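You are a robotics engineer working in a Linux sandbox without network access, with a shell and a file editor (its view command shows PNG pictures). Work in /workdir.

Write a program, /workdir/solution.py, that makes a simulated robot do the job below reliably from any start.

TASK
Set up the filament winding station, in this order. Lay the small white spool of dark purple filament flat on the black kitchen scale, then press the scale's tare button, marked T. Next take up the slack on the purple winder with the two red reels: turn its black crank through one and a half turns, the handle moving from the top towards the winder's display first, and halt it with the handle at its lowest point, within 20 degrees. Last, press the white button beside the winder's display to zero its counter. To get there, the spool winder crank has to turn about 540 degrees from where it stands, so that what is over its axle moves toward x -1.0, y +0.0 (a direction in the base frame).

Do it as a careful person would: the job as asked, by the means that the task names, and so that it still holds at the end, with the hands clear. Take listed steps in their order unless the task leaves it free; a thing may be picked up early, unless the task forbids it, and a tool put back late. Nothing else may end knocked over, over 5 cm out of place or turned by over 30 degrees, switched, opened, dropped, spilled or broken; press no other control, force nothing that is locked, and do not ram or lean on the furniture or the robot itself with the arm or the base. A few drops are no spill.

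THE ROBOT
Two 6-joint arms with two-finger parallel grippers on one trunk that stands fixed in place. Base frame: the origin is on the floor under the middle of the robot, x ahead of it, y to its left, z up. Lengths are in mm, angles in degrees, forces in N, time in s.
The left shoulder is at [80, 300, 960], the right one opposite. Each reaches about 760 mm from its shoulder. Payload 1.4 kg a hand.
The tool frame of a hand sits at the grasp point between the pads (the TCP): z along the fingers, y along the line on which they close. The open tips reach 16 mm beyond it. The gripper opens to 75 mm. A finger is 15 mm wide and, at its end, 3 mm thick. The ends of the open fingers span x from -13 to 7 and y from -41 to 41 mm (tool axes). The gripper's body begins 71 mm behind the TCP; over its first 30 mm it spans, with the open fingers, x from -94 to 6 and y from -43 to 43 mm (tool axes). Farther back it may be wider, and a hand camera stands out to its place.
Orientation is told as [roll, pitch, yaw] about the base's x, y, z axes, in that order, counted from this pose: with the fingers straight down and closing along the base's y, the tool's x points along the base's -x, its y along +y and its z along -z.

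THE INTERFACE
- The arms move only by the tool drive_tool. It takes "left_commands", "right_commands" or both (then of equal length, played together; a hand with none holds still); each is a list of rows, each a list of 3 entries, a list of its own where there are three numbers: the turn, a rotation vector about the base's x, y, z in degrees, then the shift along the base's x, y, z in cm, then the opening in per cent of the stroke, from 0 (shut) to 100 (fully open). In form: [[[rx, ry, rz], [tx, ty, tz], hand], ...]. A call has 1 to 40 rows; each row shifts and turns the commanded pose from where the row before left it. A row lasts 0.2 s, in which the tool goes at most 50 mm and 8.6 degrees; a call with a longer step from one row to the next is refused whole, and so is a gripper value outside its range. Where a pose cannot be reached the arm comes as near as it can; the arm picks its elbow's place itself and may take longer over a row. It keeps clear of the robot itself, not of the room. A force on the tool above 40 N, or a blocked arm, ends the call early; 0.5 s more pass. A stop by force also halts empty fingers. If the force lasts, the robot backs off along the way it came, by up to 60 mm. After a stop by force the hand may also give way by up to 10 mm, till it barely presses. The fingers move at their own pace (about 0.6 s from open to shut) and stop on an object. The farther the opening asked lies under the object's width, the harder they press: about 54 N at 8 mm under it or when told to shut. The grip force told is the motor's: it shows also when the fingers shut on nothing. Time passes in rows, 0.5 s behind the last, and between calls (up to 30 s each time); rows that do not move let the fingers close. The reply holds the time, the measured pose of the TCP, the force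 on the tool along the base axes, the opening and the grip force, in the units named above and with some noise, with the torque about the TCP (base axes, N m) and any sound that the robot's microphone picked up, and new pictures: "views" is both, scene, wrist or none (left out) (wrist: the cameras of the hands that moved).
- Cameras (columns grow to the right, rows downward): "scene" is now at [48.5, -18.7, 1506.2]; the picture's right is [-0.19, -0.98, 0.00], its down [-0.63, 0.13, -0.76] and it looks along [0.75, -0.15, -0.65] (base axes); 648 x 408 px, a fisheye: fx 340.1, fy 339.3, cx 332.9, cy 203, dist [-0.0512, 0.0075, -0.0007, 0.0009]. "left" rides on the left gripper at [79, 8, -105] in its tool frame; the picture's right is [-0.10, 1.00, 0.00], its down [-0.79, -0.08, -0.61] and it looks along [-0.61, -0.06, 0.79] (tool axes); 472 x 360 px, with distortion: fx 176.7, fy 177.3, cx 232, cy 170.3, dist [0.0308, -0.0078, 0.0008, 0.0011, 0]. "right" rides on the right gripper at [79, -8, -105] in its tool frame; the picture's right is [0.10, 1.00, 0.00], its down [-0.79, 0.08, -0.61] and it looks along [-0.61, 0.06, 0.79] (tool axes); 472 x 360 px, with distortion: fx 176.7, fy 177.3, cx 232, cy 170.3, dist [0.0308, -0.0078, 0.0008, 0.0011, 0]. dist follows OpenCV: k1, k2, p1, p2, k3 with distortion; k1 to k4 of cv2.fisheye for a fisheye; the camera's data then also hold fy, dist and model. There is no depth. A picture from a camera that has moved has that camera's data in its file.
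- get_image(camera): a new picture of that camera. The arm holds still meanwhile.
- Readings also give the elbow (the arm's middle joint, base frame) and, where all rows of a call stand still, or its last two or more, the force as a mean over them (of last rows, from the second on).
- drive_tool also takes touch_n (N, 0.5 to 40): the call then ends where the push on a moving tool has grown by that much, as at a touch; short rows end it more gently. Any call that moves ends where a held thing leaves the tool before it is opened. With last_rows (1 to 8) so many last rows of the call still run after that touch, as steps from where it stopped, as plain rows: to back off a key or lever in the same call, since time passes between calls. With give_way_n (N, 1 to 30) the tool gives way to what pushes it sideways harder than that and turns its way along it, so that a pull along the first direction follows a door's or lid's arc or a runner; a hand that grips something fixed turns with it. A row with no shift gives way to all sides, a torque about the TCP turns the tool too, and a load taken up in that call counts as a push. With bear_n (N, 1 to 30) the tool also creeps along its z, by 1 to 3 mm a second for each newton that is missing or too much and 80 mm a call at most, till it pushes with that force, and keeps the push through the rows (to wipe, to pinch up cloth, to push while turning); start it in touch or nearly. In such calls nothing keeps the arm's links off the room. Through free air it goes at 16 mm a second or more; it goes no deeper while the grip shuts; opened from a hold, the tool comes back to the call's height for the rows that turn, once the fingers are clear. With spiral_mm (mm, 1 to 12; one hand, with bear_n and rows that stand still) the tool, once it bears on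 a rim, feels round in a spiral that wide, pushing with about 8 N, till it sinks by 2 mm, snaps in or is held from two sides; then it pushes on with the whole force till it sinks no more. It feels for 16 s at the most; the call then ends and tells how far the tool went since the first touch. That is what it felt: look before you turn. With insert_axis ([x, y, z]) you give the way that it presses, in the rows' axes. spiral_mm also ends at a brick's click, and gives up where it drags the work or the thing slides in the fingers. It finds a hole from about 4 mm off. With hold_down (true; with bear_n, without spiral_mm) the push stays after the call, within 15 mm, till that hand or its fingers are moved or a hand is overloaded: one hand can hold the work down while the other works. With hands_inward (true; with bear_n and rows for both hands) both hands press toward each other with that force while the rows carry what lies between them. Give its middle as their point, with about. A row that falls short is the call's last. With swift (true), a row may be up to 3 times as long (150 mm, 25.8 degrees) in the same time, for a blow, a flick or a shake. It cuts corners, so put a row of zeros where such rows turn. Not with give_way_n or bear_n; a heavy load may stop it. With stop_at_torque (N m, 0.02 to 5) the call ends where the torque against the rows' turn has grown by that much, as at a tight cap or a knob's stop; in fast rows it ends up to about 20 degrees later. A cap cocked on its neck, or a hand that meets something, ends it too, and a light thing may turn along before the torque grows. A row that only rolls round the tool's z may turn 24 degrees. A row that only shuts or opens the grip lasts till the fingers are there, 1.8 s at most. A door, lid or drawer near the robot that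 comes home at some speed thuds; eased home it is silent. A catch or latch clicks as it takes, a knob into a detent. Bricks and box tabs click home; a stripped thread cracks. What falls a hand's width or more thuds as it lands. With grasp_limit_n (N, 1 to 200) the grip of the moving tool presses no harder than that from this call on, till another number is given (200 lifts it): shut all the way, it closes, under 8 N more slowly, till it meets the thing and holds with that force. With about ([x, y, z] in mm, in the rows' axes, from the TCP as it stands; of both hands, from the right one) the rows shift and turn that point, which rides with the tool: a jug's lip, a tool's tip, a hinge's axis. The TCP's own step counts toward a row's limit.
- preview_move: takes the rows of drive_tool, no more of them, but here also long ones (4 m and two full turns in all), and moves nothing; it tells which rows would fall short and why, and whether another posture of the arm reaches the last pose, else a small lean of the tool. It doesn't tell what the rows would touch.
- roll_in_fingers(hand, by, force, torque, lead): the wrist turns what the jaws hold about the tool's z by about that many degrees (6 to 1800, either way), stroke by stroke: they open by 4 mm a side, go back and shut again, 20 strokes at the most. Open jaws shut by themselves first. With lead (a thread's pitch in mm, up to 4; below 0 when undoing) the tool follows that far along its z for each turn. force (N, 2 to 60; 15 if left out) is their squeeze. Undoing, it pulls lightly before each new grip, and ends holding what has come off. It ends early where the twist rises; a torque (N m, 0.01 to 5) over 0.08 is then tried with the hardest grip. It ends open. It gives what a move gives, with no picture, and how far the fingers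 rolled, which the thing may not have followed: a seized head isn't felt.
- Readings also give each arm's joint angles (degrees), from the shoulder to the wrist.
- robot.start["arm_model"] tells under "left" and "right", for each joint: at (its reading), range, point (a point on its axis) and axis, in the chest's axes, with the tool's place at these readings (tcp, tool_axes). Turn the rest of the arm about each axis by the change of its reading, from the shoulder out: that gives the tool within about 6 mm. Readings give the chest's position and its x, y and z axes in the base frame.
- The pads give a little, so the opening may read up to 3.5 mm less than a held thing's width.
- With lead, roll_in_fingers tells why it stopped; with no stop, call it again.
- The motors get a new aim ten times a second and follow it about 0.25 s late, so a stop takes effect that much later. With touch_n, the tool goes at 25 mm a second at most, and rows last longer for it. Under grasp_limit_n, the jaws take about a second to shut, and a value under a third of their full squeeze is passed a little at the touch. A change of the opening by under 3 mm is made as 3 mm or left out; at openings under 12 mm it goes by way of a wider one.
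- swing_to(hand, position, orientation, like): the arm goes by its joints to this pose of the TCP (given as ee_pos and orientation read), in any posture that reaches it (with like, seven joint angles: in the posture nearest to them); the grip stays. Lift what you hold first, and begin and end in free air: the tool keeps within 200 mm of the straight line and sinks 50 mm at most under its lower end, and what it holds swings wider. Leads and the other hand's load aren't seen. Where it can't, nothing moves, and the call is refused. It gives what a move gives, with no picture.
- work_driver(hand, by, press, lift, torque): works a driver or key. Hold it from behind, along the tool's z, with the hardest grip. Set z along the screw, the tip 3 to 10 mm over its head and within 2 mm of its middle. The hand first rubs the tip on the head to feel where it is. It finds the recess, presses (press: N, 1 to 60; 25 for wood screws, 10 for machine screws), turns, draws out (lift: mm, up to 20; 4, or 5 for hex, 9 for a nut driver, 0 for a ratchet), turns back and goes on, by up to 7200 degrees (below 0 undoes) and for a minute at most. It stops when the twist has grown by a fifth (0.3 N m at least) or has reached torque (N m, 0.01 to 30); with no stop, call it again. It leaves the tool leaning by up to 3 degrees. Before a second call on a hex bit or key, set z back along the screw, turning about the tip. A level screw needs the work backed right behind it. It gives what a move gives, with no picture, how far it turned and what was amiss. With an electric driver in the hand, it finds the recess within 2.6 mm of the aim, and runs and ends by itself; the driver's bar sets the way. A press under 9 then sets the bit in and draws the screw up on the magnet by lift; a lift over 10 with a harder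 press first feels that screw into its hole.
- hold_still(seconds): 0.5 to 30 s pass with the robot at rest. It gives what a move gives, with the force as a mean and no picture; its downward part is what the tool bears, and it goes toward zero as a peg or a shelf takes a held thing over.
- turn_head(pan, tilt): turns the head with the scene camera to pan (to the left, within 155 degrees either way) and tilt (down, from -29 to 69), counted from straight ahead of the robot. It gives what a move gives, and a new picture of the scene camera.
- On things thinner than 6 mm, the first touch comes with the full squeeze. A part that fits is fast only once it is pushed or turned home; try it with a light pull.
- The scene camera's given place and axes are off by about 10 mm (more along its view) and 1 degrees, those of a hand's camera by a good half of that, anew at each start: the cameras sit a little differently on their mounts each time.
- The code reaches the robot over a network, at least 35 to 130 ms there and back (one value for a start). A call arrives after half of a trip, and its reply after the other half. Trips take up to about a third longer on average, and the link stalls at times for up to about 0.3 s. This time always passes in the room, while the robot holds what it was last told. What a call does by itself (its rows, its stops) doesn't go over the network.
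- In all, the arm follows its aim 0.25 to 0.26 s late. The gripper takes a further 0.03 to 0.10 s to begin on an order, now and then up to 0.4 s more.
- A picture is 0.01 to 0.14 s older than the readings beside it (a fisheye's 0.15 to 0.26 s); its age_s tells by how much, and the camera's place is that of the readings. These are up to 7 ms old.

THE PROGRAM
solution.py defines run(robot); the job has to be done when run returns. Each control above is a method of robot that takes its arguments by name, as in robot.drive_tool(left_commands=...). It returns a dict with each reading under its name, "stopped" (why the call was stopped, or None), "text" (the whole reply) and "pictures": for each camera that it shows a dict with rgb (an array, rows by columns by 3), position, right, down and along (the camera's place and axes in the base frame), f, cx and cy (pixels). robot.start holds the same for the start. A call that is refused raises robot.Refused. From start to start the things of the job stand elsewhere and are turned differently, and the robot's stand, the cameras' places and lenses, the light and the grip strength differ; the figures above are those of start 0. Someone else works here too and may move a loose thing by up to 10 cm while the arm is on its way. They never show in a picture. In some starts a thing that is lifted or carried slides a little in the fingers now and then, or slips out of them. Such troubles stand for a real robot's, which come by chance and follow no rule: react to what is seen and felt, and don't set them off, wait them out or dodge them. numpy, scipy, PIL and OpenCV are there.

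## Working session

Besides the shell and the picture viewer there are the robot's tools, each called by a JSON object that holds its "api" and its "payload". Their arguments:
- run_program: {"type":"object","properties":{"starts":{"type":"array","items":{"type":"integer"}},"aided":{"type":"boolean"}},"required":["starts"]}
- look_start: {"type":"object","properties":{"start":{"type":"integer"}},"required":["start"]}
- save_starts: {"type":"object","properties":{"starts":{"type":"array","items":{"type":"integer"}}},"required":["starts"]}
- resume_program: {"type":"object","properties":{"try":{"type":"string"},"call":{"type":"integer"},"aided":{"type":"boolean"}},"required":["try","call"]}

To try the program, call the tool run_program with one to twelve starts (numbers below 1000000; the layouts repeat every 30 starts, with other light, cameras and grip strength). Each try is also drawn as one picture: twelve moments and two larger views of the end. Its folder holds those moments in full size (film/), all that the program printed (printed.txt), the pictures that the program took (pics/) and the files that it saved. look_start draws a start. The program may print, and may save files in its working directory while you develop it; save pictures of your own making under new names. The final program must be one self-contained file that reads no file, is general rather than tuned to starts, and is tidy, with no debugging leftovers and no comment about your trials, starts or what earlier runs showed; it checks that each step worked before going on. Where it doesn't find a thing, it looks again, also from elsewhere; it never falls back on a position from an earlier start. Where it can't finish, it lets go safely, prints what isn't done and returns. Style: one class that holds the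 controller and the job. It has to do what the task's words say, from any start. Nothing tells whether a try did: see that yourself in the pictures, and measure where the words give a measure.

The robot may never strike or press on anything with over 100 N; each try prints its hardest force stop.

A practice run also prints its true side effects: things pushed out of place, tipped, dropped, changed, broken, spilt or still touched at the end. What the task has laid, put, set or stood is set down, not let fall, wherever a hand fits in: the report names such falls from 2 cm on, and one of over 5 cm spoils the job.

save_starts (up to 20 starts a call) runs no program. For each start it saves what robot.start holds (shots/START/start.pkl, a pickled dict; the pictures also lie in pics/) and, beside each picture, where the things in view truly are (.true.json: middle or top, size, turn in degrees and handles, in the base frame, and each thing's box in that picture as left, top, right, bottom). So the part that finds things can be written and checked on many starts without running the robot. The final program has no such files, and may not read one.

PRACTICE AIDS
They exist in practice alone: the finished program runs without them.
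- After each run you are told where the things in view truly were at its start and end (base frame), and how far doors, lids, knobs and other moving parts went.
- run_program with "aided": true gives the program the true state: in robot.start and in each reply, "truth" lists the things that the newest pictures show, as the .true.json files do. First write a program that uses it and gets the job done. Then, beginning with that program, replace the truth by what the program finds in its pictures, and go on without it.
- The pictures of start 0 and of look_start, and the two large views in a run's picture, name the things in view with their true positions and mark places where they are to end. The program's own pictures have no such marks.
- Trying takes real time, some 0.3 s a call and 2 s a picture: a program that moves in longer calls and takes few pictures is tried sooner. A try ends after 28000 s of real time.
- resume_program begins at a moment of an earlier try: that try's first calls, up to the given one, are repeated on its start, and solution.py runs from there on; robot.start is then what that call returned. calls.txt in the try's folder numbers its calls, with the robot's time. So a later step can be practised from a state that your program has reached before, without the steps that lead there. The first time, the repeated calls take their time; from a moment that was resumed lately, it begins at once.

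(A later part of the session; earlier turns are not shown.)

{"api": "run_program", "payload": {"starts": [1201,1234,1257,1280,1308,1345,1377,1409,1446,1482,1523,1560]}}

```text
start 1201: the program ran to its end; ended at 222 s after 146 calls; force stops 0; side effects: none; picture: runs/018_start1201/film.png
truly, at the start (base frame, mm): part-used spool middle [677.0, -9.0, 881.0], turned -140.0 degrees; kitchen scale pan top [638.0, 200.0, 878.0], turned -90.0 degrees; kitchen scale tare button middle [534.0, 145.0, 879.0], slid to -0.0 (shut 0.0, open 2.0); spool winder crank middle [650.0, -186.0, 993.0], turned to 0.0 degrees (shut 0.0, open 360.0); spool winder zero button middle [502.0, -225.0, 900.0], slid to -0.0 (shut 0.0, open 3.0); kitchen scale middle [620.0, 200.0, 869.0], turned -90.0 degrees; model turret middle [550.0, 530.0, 883.0], turned 0.0 degrees; drying bench third drawer middle [680.0, 346.0, 733.0], slid to 0.0 (shut 0.0, open 330.0); printed knob middle [650.0, 530.0, 874.0], turned 0.0 degrees; drying bench fourth drawer middle [680.0, -81.0, 733.0], slid to 0.0 (shut 0.0, open 330.0); load bracket middle [615.0, 620.0, 882.0], turned -70.0 degrees; right spare dry box middle [820.0, 380.0, 986.0], turned -90.0 degrees
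truly, at the end (base frame, mm): part-used spool middle [640.0, 201.0, 899.0], turned -145.0 degrees; kitchen scale tare button middle [534.0, 145.0, 879.0], slid to -0.0 (shut 0.0, open 2.0); spool winder crank middle [650.0, -186.0, 987.0], turned to 548.1 degrees (shut 0.0, open 360.0); model turret middle [550.0, 530.0, 883.0], turned 0.0 degrees; dark gel tin middle [540.0, 645.0, 870.0], turned -80.0 degrees; load bracket middle [615.0, 620.0, 882.0], turned -70.0 degrees; printed knob middle [650.0, 530.0, 874.0], turned 0.0 degrees; load bracket middle [615.0, 700.0, 882.0], turned -90.0 degrees; lab oven heat dial middle [694.0, 670.0, 990.0], turned to 0.0 degrees (shut 0.0, open 180.0); lab oven start button middle [700.0, 670.0, 920.0], slid to -0.0 (shut 0.0, open 3.0); kitchen scale middle [620.0, 200.0, 869.0], turned -90.0 degrees
truly, parts that move: kitchen scale tare button slides from 0 (shut) to 2 (open) mm: -0 at the start, -0 to 2 on the way, -0 at the end; spool winder crank turns from 0 (shut) to 360 (open) degrees: 0 at the start, -0.5 to 548.1 on the way, 548.1 at the end; spool winder zero button slides from 0 (shut) to 3 (open) mm: -0 at the start, -0 to 2.7 on the way, -0 at the end; drying bench third drawer slides from 0 (shut) to 330 (open) mm: 0 at the start, 0 to 0 on the way, 0 at the end; drying bench fourth drawer slides from 0 (shut) to 330 (open) mm: 0 at the start, 0 to 0 on the way, 0 at the end; lab oven heat dial turns from 0 (shut) to 180 (open) degrees: 0 at the start, 0 to 0 on the way, 0 at the end; lab oven start button slides from 0 (shut) to 3 (open) mm: -0 at the start, -0 to -0 on the way, -0 at the end; turntable scanner start button slides from 0 (shut) to 3 (open) mm: -0 at the start, -0 to -0 on the way, -0 at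 the end
Done: lay the spool on the scale
Done: tare the scale
Done: turn the crank
Done: zero the counter

start 1234: the program ran to its end; ended at 211 s after 125 calls; force stops 0; side effects: none; picture: runs/018_start1234/film.png
truly, at the start (base frame, mm): part-used spool middle [624.0, 91.0, 881.0], turned 77.0 degrees; kitchen scale pan top [688.0, 300.0, 878.0], turned -90.0 degrees; kitchen scale tare button middle [584.0, 245.0, 879.0], slid to -0.0 (shut 0.0, open 2.0); spool winder crank middle [700.0, -86.0, 993.0], turned to 0.0 degrees (shut 0.0, open 360.0); spool winder zero button middle [552.0, -125.0, 900.0], slid to -0.0 (shut 0.0, open 3.0); kitchen scale middle [670.0, 300.0, 869.0], turned -90.0 degrees; model turret middle [600.0, 630.0, 883.0], turned 0.0 degrees; drying bench third drawer middle [730.0, 446.0, 733.0], slid to 0.0 (shut 0.0, open 330.0); printed knob middle [700.0, 630.0, 874.0], turned 0.0 degrees
truly, at the end (base frame, mm): part-used spool middle [691.0, 299.0, 899.0], turned 81.0 degrees; kitchen scale tare button middle [584.0, 245.0, 879.0], slid to -0.0 (shut 0.0, open 2.0); spool winder crank middle [700.0, -86.0, 987.0], turned to 537.6 degrees (shut 0.0, open 360.0); model turret middle [600.0, 630.0, 883.0], turned 0.0 degrees; dark gel tin middle [590.0, 745.0, 870.0], turned -80.0 degrees; printed knob middle [700.0, 630.0, 874.0], turned 0.0 degrees; kitchen scale middle [670.0, 300.0, 869.0], turned -90.0 degrees; load bracket middle [665.0, 720.0, 882.0], turned -70.0 degrees; dark gel tin middle [590.0, 840.0, 870.0], turned -86.0 degrees
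truly, parts that move: kitchen scale tare button slides from 0 (shut) to 2 (open) mm: -0 at the start, -0 to 2 on the way, -0 at the end; spool winder crank turns from 0 (shut) to 360 (open) degrees: 0 at the start, 0 to 537.6 on the way, 537.6 at the end; spool winder zero button slides from 0 (shut) to 3 (open) mm: -0 at the start, -0 to 2 on the way, -0 at the end; drying bench third drawer slides from 0 (shut) to 330 (open) mm: 0 at the start, 0 to 0 on the way, 0 at the end; turntable scanner start button slides from 0 (shut) to 3 (open) mm: -0 at the start, -0 to -0 on the way, -0 at the end; drying bench fourth drawer slides from 0 (shut) to 330 (open) mm: 0 at the start, 0 to 0 on the way, 0 at the end; turntable scanner table turns from 0 (shut) to 360 (open) degrees: -0 at the start, -0 to -0 on the way, -0 at the end; right spare dry box lid turns from 0 (shut) to 115 (open) degrees: -0 at the start, -0 to -0 on the way, -0 at the end
Done: lay the spool on the scale
Done: tare the scale
Done: turn the crank
Done: zero the counter

start 1257: the program ran to its end; ended at 226 s after 148 calls; force stops 0; side effects: none; picture: runs/018_start1257/film.png
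truly, at the start (base frame, mm): part-used spool middle [659.0, -29.0, 881.0], turned 7.0 degrees; kitchen scale pan top [638.0, 200.0, 878.0], turned -90.0 degrees; spool winder crank middle [650.0, -186.0, 993.0], turned to 0.0 degrees (shut 0.0, open 360.0); spool winder zero button middle [502.0, -225.0, 900.0], slid to -0.0 (shut 0.0, open 3.0); kitchen scale middle [620.0, 200.0, 869.0], turned -90.0 degrees; model turret middle [550.0, 530.0, 883.0], turned 0.0 degrees; drying bench third drawer middle [680.0, 346.0, 733.0], slid to 0.0 (shut 0.0, open 330.0); printed knob middle [650.0, 530.0, 874.0], turned 0.0 degrees; dark gel tin middle [540.0, 645.0, 870.0], turned -80.0 degrees; drying bench fourth drawer middle [680.0, -81.0, 733.0], slid to 0.0 (shut 0.0, open 330.0); load bracket middle [615.0, 620.0, 882.0], turned -70.0 degrees; right spare dry box middle [820.0, 380.0, 986.0], turned -90.0 degrees
truly, at the end (base frame, mm): part-used spool middle [641.0, 201.0, 899.0], turned 11.0 degrees; kitchen scale tare button middle [534.0, 145.0, 879.0], slid to -0.0 (shut 0.0, open 2.0); spool winder crank middle [650.0, -186.0, 987.0], turned to 544.5 degrees (shut 0.0, open 360.0); model turret middle [550.0, 530.0, 883.0], turned 0.0 degrees; dark gel tin middle [540.0, 645.0, 870.0], turned -80.0 degrees; load bracket middle [615.0, 620.0, 882.0], turned -70.0 degrees; printed knob middle [650.0, 530.0, 874.0], turned 0.0 degrees; load bracket middle [615.0, 700.0, 882.0], turned -90.0 degrees; lab oven heat dial middle [694.0, 670.0, 990.0], turned to 0.0 degrees (shut 0.0, open 180.0); lab oven start button middle [700.0, 670.0, 920.0], slid to -0.0 (shut 0.0, open 3.0); kitchen scale middle [620.0, 200.0, 869.0], turned -90.0 degrees
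truly, parts that move: spool winder crank turns from 0 (shut) to 360 (open) degrees: 0 at the start, -0.2 to 544.5 on the way, 544.5 at the end; spool winder zero button slides from 0 (shut) to 3 (open) mm: -0 at the start, -0 to 2.7 on the way, -0 at the end; drying bench third drawer slides from 0 (shut) to 330 (open) mm: 0 at the start, 0 to 0 on the way, 0 at the end; drying bench fourth drawer slides from 0 (shut) to 330 (open) mm: 0 at the start, 0 to 0 on the way, 0 at the end; lab oven heat dial turns from 0 (shut) to 180 (open) degrees: 0 at the start, 0 to 0 on the way, 0 at the end; lab oven start button slides from 0 (shut) to 3 (open) mm: -0 at the start, -0 to -0 on the way, -0 at the end; turntable scanner start button slides from 0 (shut) to 3 (open) mm: -0 at the start, -0 to -0 on the way, -0 at the end; turntable scanner table turns from 0 (shut) to 360 (open) degrees: -0 at the start, -0 to -0 on the way, -0 at the end
Done: lay the spool on the scale
Done: tare the scale
Done: turn the crank
Done: zero the counter

start 1280: the program ran to its end; ended at 198 s after 126 calls; force stops 0; side effects: none; picture: runs/018_start1280/film.png
truly, at the start (base frame, mm): part-used spool middle [679.0, 35.0, 881.0], turned -128.0 degrees; kitchen scale pan top [638.0, 250.0, 878.0], turned -90.0 degrees; kitchen scale tare button middle [534.0, 195.0, 879.0], slid to -0.0 (shut 0.0, open 2.0); spool winder crank middle [650.0, -136.0, 993.0], turned to 0.0 degrees (shut 0.0, open 360.0); spool winder zero button middle [502.0, -175.0, 900.0], slid to -0.0 (shut 0.0, open 3.0); kitchen scale middle [620.0, 250.0, 869.0], turned -90.0 degrees; model turret middle [550.0, 580.0, 883.0], turned 0.0 degrees; drying bench third drawer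 middle [680.0, 396.0, 733.0], slid to 0.0 (shut 0.0, open 330.0); printed knob middle [650.0, 580.0, 874.0], turned 0.0 degrees; drying bench fourth drawer middle [680.0, -31.0, 733.0], slid to 0.0 (shut 0.0, open 330.0); load bracket middle [615.0, 670.0, 882.0], turned -70.0 degrees; turntable scanner start button middle [812.0, 145.0, 895.0], slid to -0.0 (shut 0.0, open 3.0); right spare dry box middle [820.0, 430.0, 986.0], turned -90.0 degrees
truly, at the end (base frame, mm): part-used spool middle [645.0, 244.0, 899.0], turned -129.0 degrees; kitchen scale tare button middle [534.0, 195.0, 879.0], slid to -0.0 (shut 0.0, open 2.0); spool winder crank middle [650.0, -136.0, 987.0], turned to 545.1 degrees (shut 0.0, open 360.0); model turret middle [550.0, 580.0, 883.0], turned 0.0 degrees; dark gel tin middle [540.0, 695.0, 870.0], turned -80.0 degrees; printed knob middle [650.0, 580.0, 874.0], turned 0.0 degrees; load bracket middle [615.0, 670.0, 882.0], turned -70.0 degrees; kitchen scale middle [620.0, 250.0, 869.0], turned -90.0 degrees; load bracket middle [615.0, 750.0, 882.0], turned -90.0 degrees; lab oven heat dial middle [694.0, 720.0, 990.0], turned to 0.0 degrees (shut 0.0, open 180.0); lab oven start button middle [700.0, 720.0, 920.0], slid to -0.0 (shut 0.0, open 3.0); drying bench third drawer middle [680.0, 396.0, 733.0], slid to 0.0 (shut 0.0, open 330.0)
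truly, parts that move: kitchen scale tare button slides from 0 (shut) to 2 (open) mm: -0 at the start, -0 to 2 on the way, -0 at the end; spool winder crank turns from 0 (shut) to 360 (open) degrees: 0 at the start, 0 to 545.1 on the way, 545.1 at the end; spool winder zero button slides from 0 (shut) to 3 (open) mm: -0 at the start, -0 to 2.5 on the way, -0 at the end; drying bench third drawer slides from 0 (shut) to 330 (open) mm: 0 at the start, 0 to 0 on the way, 0 at the end; drying bench fourth drawer slides from 0 (shut) to 330 (open) mm: 0 at the start, 0 to 0 on the way, 0 at the end; turntable scanner start button slides from 0 (shut) to 3 (open) mm: -0 at the start, -0 to -0 on the way, -0 at the end; lab oven heat dial turns from 0 (shut) to 180 (open) degrees: 0 at the start, 0 to 0 on the way, 0 at the end; lab oven start button slides from 0 (shut) to 3 (open) mm: -0 at the start, -0 to -0 on the way, -0 at the end
Done: lay the spool on the scale
Done: tare the scale
Done: turn the crank
Done: zero the counter

start 1308: the program ran to its end; ended at 228 s after 148 calls; force stops 0; side effects: none; picture: runs/018_start1308/film.png
truly, at the start (base frame, mm): part-used spool middle [673.0, 20.0, 881.0], turned -117.0 degrees; kitchen scale pan top [638.0, 250.0, 878.0], turned -90.0 degrees; spool winder crank middle [650.0, -136.0, 993.0], turned to 0.0 degrees (shut 0.0, open 360.0); spool winder zero button middle [502.0, -175.0, 900.0], slid to -0.0 (shut 0.0, open 3.0); kitchen scale middle [620.0, 250.0, 869.0], turned -90.0 degrees; model turret middle [550.0, 580.0, 883.0], turned 0.0 degrees; drying bench third drawer middle [680.0, 396.0, 733.0], slid to 0.0 (shut 0.0, open 330.0); printed knob middle [650.0, 580.0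, 874.0], turned 0.0 degrees; drying bench fourth drawer middle [680.0, -31.0, 733.0], slid to 0.0 (shut 0.0, open 330.0); load bracket middle [615.0, 670.0, 882.0], turned -70.0 degrees; turntable scanner start button middle [812.0, 145.0, 895.0], slid to -0.0 (shut 0.0, open 3.0)
truly, at the end (base frame, mm): part-used spool middle [645.0, 250.0, 899.0], turned -109.0 degrees; kitchen scale tare button middle [534.0, 195.0, 879.0], slid to -0.0 (shut 0.0, open 2.0); spool winder crank middle [650.0, -136.0, 987.0], turned to 537.7 degrees (shut 0.0, open 360.0); model turret middle [550.0, 580.0, 883.0], turned 0.0 degrees; dark gel tin middle [540.0, 695.0, 870.0], turned -80.0 degrees; printed knob middle [650.0, 580.0, 874.0], turned 0.0 degrees; load bracket middle [615.0, 670.0, 882.0], turned -70.0 degrees; kitchen scale middle [620.0, 250.0, 869.0], turned -90.0 degrees; load bracket middle [615.0, 750.0, 882.0], turned -90.0 degrees; lab oven heat dial middle [694.0, 720.0, 990.0], turned to 0.0 degrees (shut 0.0, open 180.0); lab oven start button middle [700.0, 720.0, 920.0], slid to -0.0 (shut 0.0, open 3.0)
truly, parts that move: spool winder crank turns from 0 (shut) to 360 (open) degrees: 0 at the start, 0 to 537.7 on the way, 537.7 at the end; spool winder zero button slides from 0 (shut) to 3 (open) mm: -0 at the start, -0 to 2.9 on the way, -0 at the end; drying bench third drawer slides from 0 (shut) to 330 (open) mm: 0 at the start, 0 to 0 on the way, 0 at the end; drying bench fourth drawer slides from 0 (shut) to 330 (open) mm: 0 at the start, 0 to 0 on the way, 0 at the end; turntable scanner start button slides from 0 (shut) to 3 (open) mm: -0 at the start, -0 to -0 on the way, -0 at the end; lab oven heat dial turns from 0 (shut) to 180 (open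) degrees: 0 at the start, 0 to 0 on the way, 0 at the end; lab oven start button slides from 0 (shut) to 3 (open) mm: -0 at the start, -0 to -0 on the way, -0 at the end; turntable scanner table turns from 0 (shut) to 360 (open) degrees: -0 at the start, -0 to -0 on the way, -0 at the end
Done: lay the spool on the scale
Done: tare the scale
Done: turn the crank
Done: zero the counter

start 1345: the program ran to its end; ended at 198 s after 126 calls; force stops 0; side effects: none; picture: runs/018_start1345/film.png
truly, at the start (base frame, mm): part-used spool middle [622.0, 81.0, 881.0], turned -33.0 degrees; kitchen scale pan top [688.0, 300.0, 878.0], turned -90.0 degrees; spool winder crank middle [700.0, -86.0, 993.0], turned to 0.0 degrees (shut 0.0, open 360.0); spool winder zero button middle [552.0, -125.0, 900.0], slid to -0.0 (shut 0.0, open 3.0); kitchen scale middle [670.0, 300.0, 869.0], turned -90.0 degrees; model turret middle [600.0, 630.0, 883.0], turned 0.0 degrees; drying bench third drawer middle [730.0, 446.0, 733.0], slid to 0.0 (shut 0.0, open 330.0); printed knob middle [700.0, 630.0, 874.0], turned 0.0 degrees
truly, at the end (base frame, mm): part-used spool middle [698.0, 296.0, 899.0], turned -33.0 degrees; kitchen scale tare button middle [584.0, 245.0, 879.0], slid to -0.0 (shut 0.0, open 2.0); spool winder crank middle [700.0, -86.0, 987.0], turned to 543.2 degrees (shut 0.0, open 360.0); model turret middle [600.0, 630.0, 883.0], turned 0.0 degrees; dark gel tin middle [590.0, 745.0, 870.0], turned -80.0 degrees; kitchen scale middle [670.0, 300.0, 869.0], turned -90.0 degrees; printed knob middle [700.0, 630.0, 874.0], turned 0.0 degrees; load bracket middle [665.0, 720.0, 882.0], turned -70.0 degrees
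truly, parts that move: spool winder crank turns from 0 (shut) to 360 (open) degrees: 0 at the start, 0 to 543.2 on the way, 543.2 at the end; spool winder zero button slides from 0 (shut) to 3 (open) mm: -0 at the start, -0 to 2.7 on the way, -0 at the end; drying bench third drawer slides from 0 (shut) to 330 (open) mm: 0 at the start, 0 to 0 on the way, 0 at the end; drying bench fourth drawer slides from 0 (shut) to 330 (open) mm: 0 at the start, 0 to 0 on the way, 0 at the end; turntable scanner table turns from 0 (shut) to 360 (open) degrees: -0 at the start, -0 to -0 on the way, -0 at the end; right spare dry box lid turns from 0 (shut) to 115 (open) degrees: -0 at the start, -0 to -0 on the way, -0 at the end; kitchen scale tare button slides from 0 (shut) to 2 (open) mm: -0 at the start, -0 to 2 on the way, -0 at the end; turntable scanner start button slides from 0 (shut) to 3 (open) mm: -0 at the start, -0 to -0 on the way, -0 at the end
Done: lay the spool on the scale
Done: tare the scale
Done: turn the crank
Done: zero the counter

start 1377: the program ran to its end; ended at 238 s after 150 calls; force stops 0; side effects: none; picture: runs/018_start1377/film.png
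truly, at the start (base frame, mm): part-used spool middle [659.0, -29.0, 881.0], turned 7.0 degrees; kitchen scale pan top [638.0, 200.0, 878.0], turned -90.0 degrees; kitchen scale tare button middle [534.0, 145.0, 879.0], slid to -0.0 (shut 0.0, open 2.0); spool winder crank middle [650.0, -186.0, 993.0], turned to 0.0 degrees (shut 0.0, open 360.0); kitchen scale middle [620.0, 200.0, 869.0], turned -90.0 degrees; model turret middle [550.0, 530.0, 883.0], turned 0.0 degrees; drying bench third drawer middle [680.0, 346.0, 733.0], slid to 0.0 (shut 0.0, open 330.0); printed knob middle [650.0, 530.0, 874.0], turned 0.0 degrees; dark gel tin middle [540.0, 645.0, 870.0], turned -80.0 degrees; drying bench fourth drawer middle [680.0, -81.0, 733.0], slid to 0.0 (shut 0.0, open 330.0); load bracket middle [615.0, 620.0, 882.0], turned -70.0 degrees; right spare dry box middle [820.0, 380.0, 986.0], turned -90.0 degrees
truly, at the end (base frame, mm): part-used spool middle [642.0, 203.0, 899.0], turned 12.0 degrees; kitchen scale tare button middle [534.0, 145.0, 879.0], slid to -0.0 (shut 0.0, open 2.0); spool winder crank middle [650.0, -186.0, 987.0], turned to 546.4 degrees (shut 0.0, open 360.0); model turret middle [550.0, 530.0, 883.0], turned 0.0 degrees; dark gel tin middle [540.0, 645.0, 870.0], turned -80.0 degrees; load bracket middle [615.0, 620.0, 882.0], turned -70.0 degrees; printed knob middle [650.0, 530.0, 874.0], turned 0.0 degrees; load bracket middle [615.0, 700.0, 882.0], turned -90.0 degrees; lab oven heat dial middle [694.0, 670.0, 990.0], turned to 0.0 degrees (shut 0.0, open 180.0); lab oven start button middle [700.0, 670.0, 920.0], slid to -0.0 (shut 0.0, open 3.0); kitchen scale middle [620.0, 200.0, 869.0], turned -90.0 degrees
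truly, parts that move: kitchen scale tare button slides from 0 (shut) to 2 (open) mm: -0 at the start, -0 to 2 on the way, -0 at the end; spool winder crank turns from 0 (shut) to 360 (open) degrees: 0 at the start, -0.2 to 546.4 on the way, 546.4 at the end; drying bench third drawer slides from 0 (shut) to 330 (open) mm: 0 at the start, 0 to 0 on the way, 0 at the end; drying bench fourth drawer slides from 0 (shut) to 330 (open) mm: 0 at the start, 0 to 0 on the way, 0 at the end; lab oven heat dial turns from 0 (shut) to 180 (open) degrees: 0 at the start, 0 to 0 on the way, 0 at the end; lab oven start button slides from 0 (shut) to 3 (open) mm: -0 at the start, -0 to -0 on the way, -0 at the end; turntable scanner start button slides from 0 (shut) to 3 (open) mm: -0 at the start, -0 to -0 on the way, -0 at the end; right spare dry box lid turns from 0 (shut) to 115 (open) degrees: -0 at the start, -0 to -0 on the way, -0 at the end
Done: lay the spool on the scale
Done: tare the scale
Done: turn the crank
Done: zero the counter

start 1409: the program ran to its end; ended at 199 s after 127 calls; force stops 0; side effects: none; picture: runs/018_start1409/film.png
truly, at the start (base frame, mm): part-used spool middle [555.0, 53.0, 881.0], turned -94.0 degrees; kitchen scale pan top [638.0, 250.0, 878.0], turned -90.0 degrees; spool winder crank middle [650.0, -136.0, 993.0], turned to 0.0 degrees (shut 0.0, open 360.0); spool winder zero button middle [502.0, -175.0, 900.0], slid to -0.0 (shut 0.0, open 3.0); kitchen scale middle [620.0, 250.0, 869.0], turned -90.0 degrees; model turret middle [550.0, 580.0, 883.0], turned 0.0 degrees; drying bench third drawer middle [680.0, 396.0, 733.0], slid to 0.0 (shut 0.0, open 330.0); printed knob middle [650.0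, 580.0, 874.0], turned 0.0 degrees; drying bench fourth drawer middle [680.0, -31.0, 733.0], slid to 0.0 (shut 0.0, open 330.0); turntable scanner start button middle [812.0, 145.0, 895.0], slid to -0.0 (shut 0.0, open 3.0); right spare dry box middle [820.0, 430.0, 986.0], turned -90.0 degrees
truly, at the end (base frame, mm): part-used spool middle [643.0, 246.0, 899.0], turned -93.0 degrees; kitchen scale tare button middle [534.0, 195.0, 879.0], slid to -0.0 (shut 0.0, open 2.0); spool winder crank middle [650.0, -136.0, 987.0], turned to 539.6 degrees (shut 0.0, open 360.0); model turret middle [550.0, 580.0, 883.0], turned 0.0 degrees; dark gel tin middle [540.0, 695.0, 870.0], turned -80.0 degrees; printed knob middle [650.0, 580.0, 874.0], turned 0.0 degrees; load bracket middle [615.0, 670.0, 882.0], turned -70.0 degrees; kitchen scale middle [620.0, 250.0, 869.0], turned -90.0 degrees; load bracket middle [615.0, 750.0, 882.0], turned -90.0 degrees; lab oven heat dial middle [694.0, 720.0, 990.0], turned to 0.0 degrees (shut 0.0, open 180.0); lab oven start button middle [700.0, 720.0, 920.0], slid to -0.0 (shut 0.0, open 3.0); drying bench third drawer middle [680.0, 396.0, 733.0], slid to 0.0 (shut 0.0, open 330.0)
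truly, parts that move: spool winder crank turns from 0 (shut) to 360 (open) degrees: 0 at the start, -0.1 to 539.6 on the way, 539.6 at the end; spool winder zero button slides from 0 (shut) to 3 (open) mm: -0 at the start, -0 to 3 on the way, -0 at the end; drying bench third drawer slides from 0 (shut) to 330 (open) mm: 0 at the start, 0 to 0 on the way, 0 at the end; drying bench fourth drawer slides from 0 (shut) to 330 (open) mm: 0 at the start, 0 to 0 on the way, 0 at the end; turntable scanner start button slides from 0 (shut) to 3 (open) mm: -0 at the start, -0 to -0 on the way, -0 at the end; lab oven heat dial turns from 0 (shut) to 180 (open) degrees: 0 at the start, 0 to 0 on the way, 0 at the end; lab oven start button slides from 0 (shut) to 3 (open) mm: -0 at the start, -0 to -0 on the way, -0 at the end; turntable scanner table turns from 0 (shut) to 360 (open) degrees: -0 at the start, -0 to -0 on the way, -0 at the end
Done: lay the spool on the scale
Done: tare the scale
Done: turn the crank
Done: zero the counter

start 1446: the program ran to its end; ended at 241 s after 148 calls; force stops 0; side effects: none; picture: runs/018_start1446/film.png
truly, at the start (base frame, mm): part-used spool middle [658.0, 16.0, 881.0], turned -121.0 degrees; kitchen scale pan top [638.0, 250.0, 878.0], turned -90.0 degrees; spool winder crank middle [650.0, -136.0, 993.0], turned to 0.0 degrees (shut 0.0, open 360.0); spool winder zero button middle [502.0, -175.0, 900.0], slid to -0.0 (shut 0.0, open 3.0); kitchen scale middle [620.0, 250.0, 869.0], turned -90.0 degrees; model turret middle [550.0, 580.0, 883.0], turned 0.0 degrees; drying bench third drawer middle [680.0, 396.0, 733.0], slid to 0.0 (shut 0.0, open 330.0); printed knob middle [650.0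, 580.0, 874.0], turned 0.0 degrees; drying bench fourth drawer middle [680.0, -31.0, 733.0], slid to 0.0 (shut 0.0, open 330.0); load bracket middle [615.0, 670.0, 882.0], turned -70.0 degrees; turntable scanner start button middle [812.0, 145.0, 895.0], slid to -0.0 (shut 0.0, open 3.0)
truly, at the end (base frame, mm): part-used spool middle [639.0, 255.0, 899.0], turned -117.0 degrees; kitchen scale tare button middle [534.0, 195.0, 879.0], slid to -0.0 (shut 0.0, open 2.0); spool winder crank middle [650.0, -136.0, 987.0], turned to 536.4 degrees (shut 0.0, open 360.0); model turret middle [550.0, 580.0, 883.0], turned 0.0 degrees; dark gel tin middle [540.0, 695.0, 870.0], turned -80.0 degrees; load bracket middle [615.0, 670.0, 882.0], turned -70.0 degrees; printed knob middle [650.0, 580.0, 874.0], turned 0.0 degrees; load bracket middle [615.0, 750.0, 882.0], turned -90.0 degrees; kitchen scale middle [620.0, 250.0, 869.0], turned -90.0 degrees; lab oven heat dial middle [694.0, 720.0, 990.0], turned to 0.0 degrees (shut 0.0, open 180.0); lab oven start button middle [700.0, 720.0, 920.0], slid to -0.0 (shut 0.0, open 3.0)
truly, parts that move: spool winder crank turns from 0 (shut) to 360 (open) degrees: 0 at the start, -0.1 to 536.4 on the way, 536.4 at the end; spool winder zero button slides from 0 (shut) to 3 (open) mm: -0 at the start, -0 to 3 on the way, -0 at the end; drying bench third drawer slides from 0 (shut) to 330 (open) mm: 0 at the start, 0 to 0 on the way, 0 at the end; drying bench fourth drawer slides from 0 (shut) to 330 (open) mm: 0 at the start, 0 to 0 on the way, 0 at the end; turntable scanner start button slides from 0 (shut) to 3 (open) mm: -0 at the start, -0 to -0 on the way, -0 at the end; lab oven heat dial turns from 0 (shut)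 to 180 (open) degrees: 0 at the start, 0 to 0 on the way, 0 at the end; lab oven start button slides from 0 (shut) to 3 (open) mm: -0 at the start, -0 to -0 on the way, -0 at the end; right spare dry box lid turns from 0 (shut) to 115 (open) degrees: -0 at the start, -0 to -0 on the way, -0 at the end
Done: lay the spool on the scale
Done: tare the scale
Done: turn the crank
Done: zero the counter

start 1482: the program ran to its end; ended at 203 s after 129 calls; force stops 0; side effects: none; picture: runs/018_start1482/film.png
truly, at the start (base frame, mm): part-used spool middle [670.0, 49.0, 881.0], turned 2.0 degrees; kitchen scale pan top [638.0, 250.0, 878.0], turned -90.0 degrees; spool winder crank middle [650.0, -136.0, 993.0], turned to 0.0 degrees (shut 0.0, open 360.0); spool winder zero button middle [502.0, -175.0, 900.0], slid to -0.0 (shut 0.0, open 3.0); kitchen scale middle [620.0, 250.0, 869.0], turned -90.0 degrees; model turret middle [550.0, 580.0, 883.0], turned 0.0 degrees; drying bench third drawer middle [680.0, 396.0, 733.0], slid to 0.0 (shut 0.0, open 330.0); printed knob middle [650.0, 580.0, 874.0], turned 0.0 degrees; drying bench fourth drawer middle [680.0, -31.0, 733.0], slid to 0.0 (shut 0.0, open 330.0); turntable scanner start button middle [812.0, 145.0, 895.0], slid to -0.0 (shut 0.0, open 3.0)
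truly, at the end (base frame, mm): part-used spool middle [638.0, 255.0, 899.0], turned 4.0 degrees; kitchen scale tare button middle [534.0, 196.0, 879.0], slid to -0.0 (shut 0.0, open 2.0); spool winder crank middle [650.0, -136.0, 987.0], turned to 532.5 degrees (shut 0.0, open 360.0); model turret middle [550.0, 580.0, 883.0], turned 0.0 degrees; dark gel tin middle [540.0, 695.0, 870.0], turned -80.0 degrees; load bracket middle [615.0, 670.0, 882.0], turned -70.0 degrees; printed knob middle [650.0, 580.0, 874.0], turned 0.0 degrees; load bracket middle [615.0, 750.0, 882.0], turned -90.0 degrees; kitchen scale middle [620.0, 251.0, 869.0], turned -90.0 degrees; lab oven heat dial middle [694.0, 720.0, 990.0], turned to 0.0 degrees (shut 0.0, open 180.0); lab oven start button middle [700.0, 720.0, 920.0], slid to -0.0 (shut 0.0, open 3.0)
truly, parts that move: spool winder crank turns from 0 (shut) to 360 (open) degrees: 0 at the start, 0 to 532.5 on the way, 532.5 at the end; spool winder zero button slides from 0 (shut) to 3 (open) mm: -0 at the start, -0 to 3 on the way, -0 at the end; drying bench third drawer slides from 0 (shut) to 330 (open) mm: 0 at the start, 0 to 0 on the way, 0 at the end; drying bench fourth drawer slides from 0 (shut) to 330 (open) mm: 0 at the start, 0 to 0 on the way, 0 at the end; turntable scanner start button slides from 0 (shut) to 3 (open) mm: -0 at the start, -0 to -0 on the way, -0 at the end; lab oven heat dial turns from 0 (shut) to 180 (open) degrees: 0 at the start, 0 to 0 on the way, 0 at the end; lab oven start button slides from 0 (shut) to 3 (open) mm: -0 at the start, -0 to -0 on the way, -0 at the end; right spare dry box lid turns from 0 (shut) to 115 (open) degrees: -0 at the start, -0 to -0 on the way, -0 at the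 end
Done: lay the spool on the scale
Done: tare the scale
Done: turn the crank
Done: zero the counter

start 1523: the program ran to its end; ended at 202 s after 126 calls; force stops 0; side effects: none; picture: runs/018_start1523/film.png
truly, at the start (base frame, mm): part-used spool middle [581.0, 106.0, 881.0], turned 1.0 degrees; kitchen scale pan top [688.0, 300.0, 878.0], turned -90.0 degrees; kitchen scale tare button middle [584.0, 245.0, 879.0], slid to -0.0 (shut 0.0, open 2.0); spool winder crank middle [700.0, -86.0, 993.0], turned to 0.0 degrees (shut 0.0, open 360.0); spool winder zero button middle [552.0, -125.0, 900.0], slid to -0.0 (shut 0.0, open 3.0); kitchen scale middle [670.0, 300.0, 869.0], turned -90.0 degrees; model turret middle [600.0, 630.0, 883.0], turned 0.0 degrees; drying bench third drawer middle [730.0, 446.0, 733.0], slid to 0.0 (shut 0.0, open 330.0); printed knob middle [700.0, 630.0, 874.0], turned 0.0 degrees
truly, at the end (base frame, mm): part-used spool middle [693.0, 301.0, 899.0], turned 3.0 degrees; kitchen scale tare button middle [584.0, 245.0, 879.0], slid to -0.0 (shut 0.0, open 2.0); spool winder crank middle [700.0, -86.0, 987.0], turned to 544.9 degrees (shut 0.0, open 360.0); model turret middle [600.0, 630.0, 883.0], turned 0.0 degrees; dark gel tin middle [590.0, 745.0, 870.0], turned -80.0 degrees; kitchen scale middle [670.0, 300.0, 869.0], turned -90.0 degrees; printed knob middle [700.0, 630.0, 874.0], turned 0.0 degrees; load bracket middle [665.0, 720.0, 882.0], turned -70.0 degrees
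truly, parts that move: kitchen scale tare button slides from 0 (shut) to 2 (open) mm: -0 at the start, -0 to 2 on the way, -0 at the end; spool winder crank turns from 0 (shut) to 360 (open) degrees: 0 at the start, 0 to 544.9 on the way, 544.9 at the end; spool winder zero button slides from 0 (shut) to 3 (open) mm: -0 at the start, -0 to 3 on the way, -0 at the end; drying bench third drawer slides from 0 (shut) to 330 (open) mm: 0 at the start, 0 to 0 on the way, 0 at the end; turntable scanner start button slides from 0 (shut) to 3 (open) mm: -0 at the start, -0 to -0 on the way, -0 at the end; right spare dry box lid turns from 0 (shut) to 115 (open) degrees: -0 at the start, -0 to -0 on the way, -0 at the end; drying bench fourth drawer slides from 0 (shut) to 330 (open) mm: 0 at the start, 0 to 0 on the way, 0 at the end; turntable scanner table turns from 0 (shut) to 360 (open) degrees: -0 at the start, -0 to -0 on the way, -0 at the end
Done: lay the spool on the scale
Done: tare the scale
Done: turn the crank
Done: zero the counter

start 1560: the program ran to its end; ended at 205 s after 126 calls; force stops 0; side effects: none; picture: runs/018_start1560/film.png
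truly, at the start (base frame, mm): part-used spool middle [652.0, 107.0, 881.0], turned 89.0 degrees; kitchen scale pan top [638.0, 300.0, 878.0], turned -90.0 degrees; kitchen scale tare button middle [534.0, 245.0, 879.0], slid to -0.0 (shut 0.0, open 2.0); spool winder crank middle [650.0, -86.0, 993.0], turned to 0.0 degrees (shut 0.0, open 360.0); spool winder zero button middle [502.0, -125.0, 900.0], slid to -0.0 (shut 0.0, open 3.0); kitchen scale middle [620.0, 300.0, 869.0], turned -90.0 degrees; drying bench third drawer middle [680.0, 446.0, 733.0], slid to 0.0 (shut 0.0, open 330.0); printed knob middle [650.0, 630.0, 874.0], turned 0.0 degrees; drying bench fourth drawer middle [680.0, 19.0, 733.0], slid to 0.0 (shut 0.0, open 330.0)
truly, at the end (base frame, mm): part-used spool middle [642.0, 297.0, 899.0], turned 86.0 degrees; kitchen scale tare button middle [534.0, 245.0, 879.0], slid to -0.0 (shut 0.0, open 2.0); spool winder crank middle [650.0, -86.0, 987.0], turned to 536.2 degrees (shut 0.0, open 360.0); model turret middle [550.0, 630.0, 883.0], turned 0.0 degrees; printed knob middle [650.0, 630.0, 874.0], turned 0.0 degrees; kitchen scale middle [620.0, 300.0, 869.0], turned -90.0 degrees; load bracket middle [615.0, 720.0, 882.0], turned -70.0 degrees; load bracket middle [615.0, 800.0, 882.0], turned -90.0 degrees; drying bench third drawer middle [680.0, 446.0, 733.0], slid to 0.0 (shut 0.0, open 330.0)
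truly, parts that move: kitchen scale tare button slides from 0 (shut) to 2 (open) mm: -0 at the start, -0 to 1.3 on the way, -0 at the end; spool winder crank turns from 0 (shut) to 360 (open) degrees: 0 at the start, 0 to 536.2 on the way, 536.2 at the end; spool winder zero button slides from 0 (shut) to 3 (open) mm: -0 at the start, -0 to 2.4 on the way, -0 at the end; drying bench third drawer slides from 0 (shut) to 330 (open) mm: 0 at the start, 0 to 0 on the way, 0 at the end; drying bench fourth drawer slides from 0 (shut) to 330 (open) mm: 0 at the start, 0 to 0 on the way, 0 at the end; turntable scanner table turns from 0 (shut) to 360 (open) degrees: -0 at the start, -0 to -0 on the way, -0 at the end; right spare dry box lid turns from 0 (shut) to 115 (open) degrees: -0 at the start, -0 to -0 on the way, -0 at the end; turntable scanner start button slides from 0 (shut) to 3 (open) mm: -0 at the start, -0 to -0 on the way, -0 at the end
Done: lay the spool on the scale
Done: tare the scale
Done: turn the crank
Done: zero the counter
```

```bash
cd /workdir; ls runs/018_start1482 runs/018_start1482/pics | head -60 | tr '\n' ' '; echo; sed -n 14,32p runs/018_start1482/calls.txt | cut -c1-220; python3 - <<'E'
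import glob,cv2,numpy as np
T=[]
for d in sorted(glob.glob('/workdir/runs/018_*')):
    l=sorted(glob.glob(d+'/pics/*left.png'))[-1]; r=sorted(glob.glob(d+'/pics/*right.png'))[-1]
    a=np.hstack([cv2.resize(cv2.imread(f)[::-1,::-1][40:300,90:390],(240,208)) for f in (l,r)])
    cv2.putText(a,d.split('start')[1],(3,14),0,.5,(0,255,255),1); T.append(a)
cv2.imwrite('/workdir/v/final.png',np.vstack([np.hstack(T[i:i+3]) for i in range(0,12,3)]))
E
```

```text
runs/018_start1482: calls.txt film film.png pics printed.txt solution.py  runs/018_start1482/pics: 000_left.json 000_left.png 000_right.json 000_right.png 000_scene.json 000_scene.png 006_scene.json 006_scene.png 007_scene.json 007_scene.png 009_left.json 009_left.png 012_left.json 012_left.png 014_left.json 014_left.png 021_left.json 021_left.png 024_left.json 024_left.png 028_left.json 028_left.png 036_left.json 036_left.png 039_left.json 039_left.png 050_left.json 050_left.png 054_scene.json 054_scene.png 056_right.json 056_right.png 060_right.json 060_right.png 139_right.json 139_right.png 141_right.json 141_right.png 144_right.json 144_right.png 154_right.json 154_right.png 
14 22.3 s drive_tool
15 28.6 s drive_tool
16 30.2 s drive_tool
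17 30.2 s get_image
18 31.4 s drive_tool
19 32.5 s drive_tool
20 32.5 s get_image
21 34.1 s drive_tool
22 36.9 s drive_tool
23 36.9 s get_image
24 38.3 s drive_tool
25 39.4 s drive_tool
26 41.2 s drive_tool
27 43.1 s drive_tool
28 44.9 s drive_tool
29 44.9 s get_image
30 47.4 s drive_tool
31 48.5 s drive_tool
32 48.6 s get_image
```

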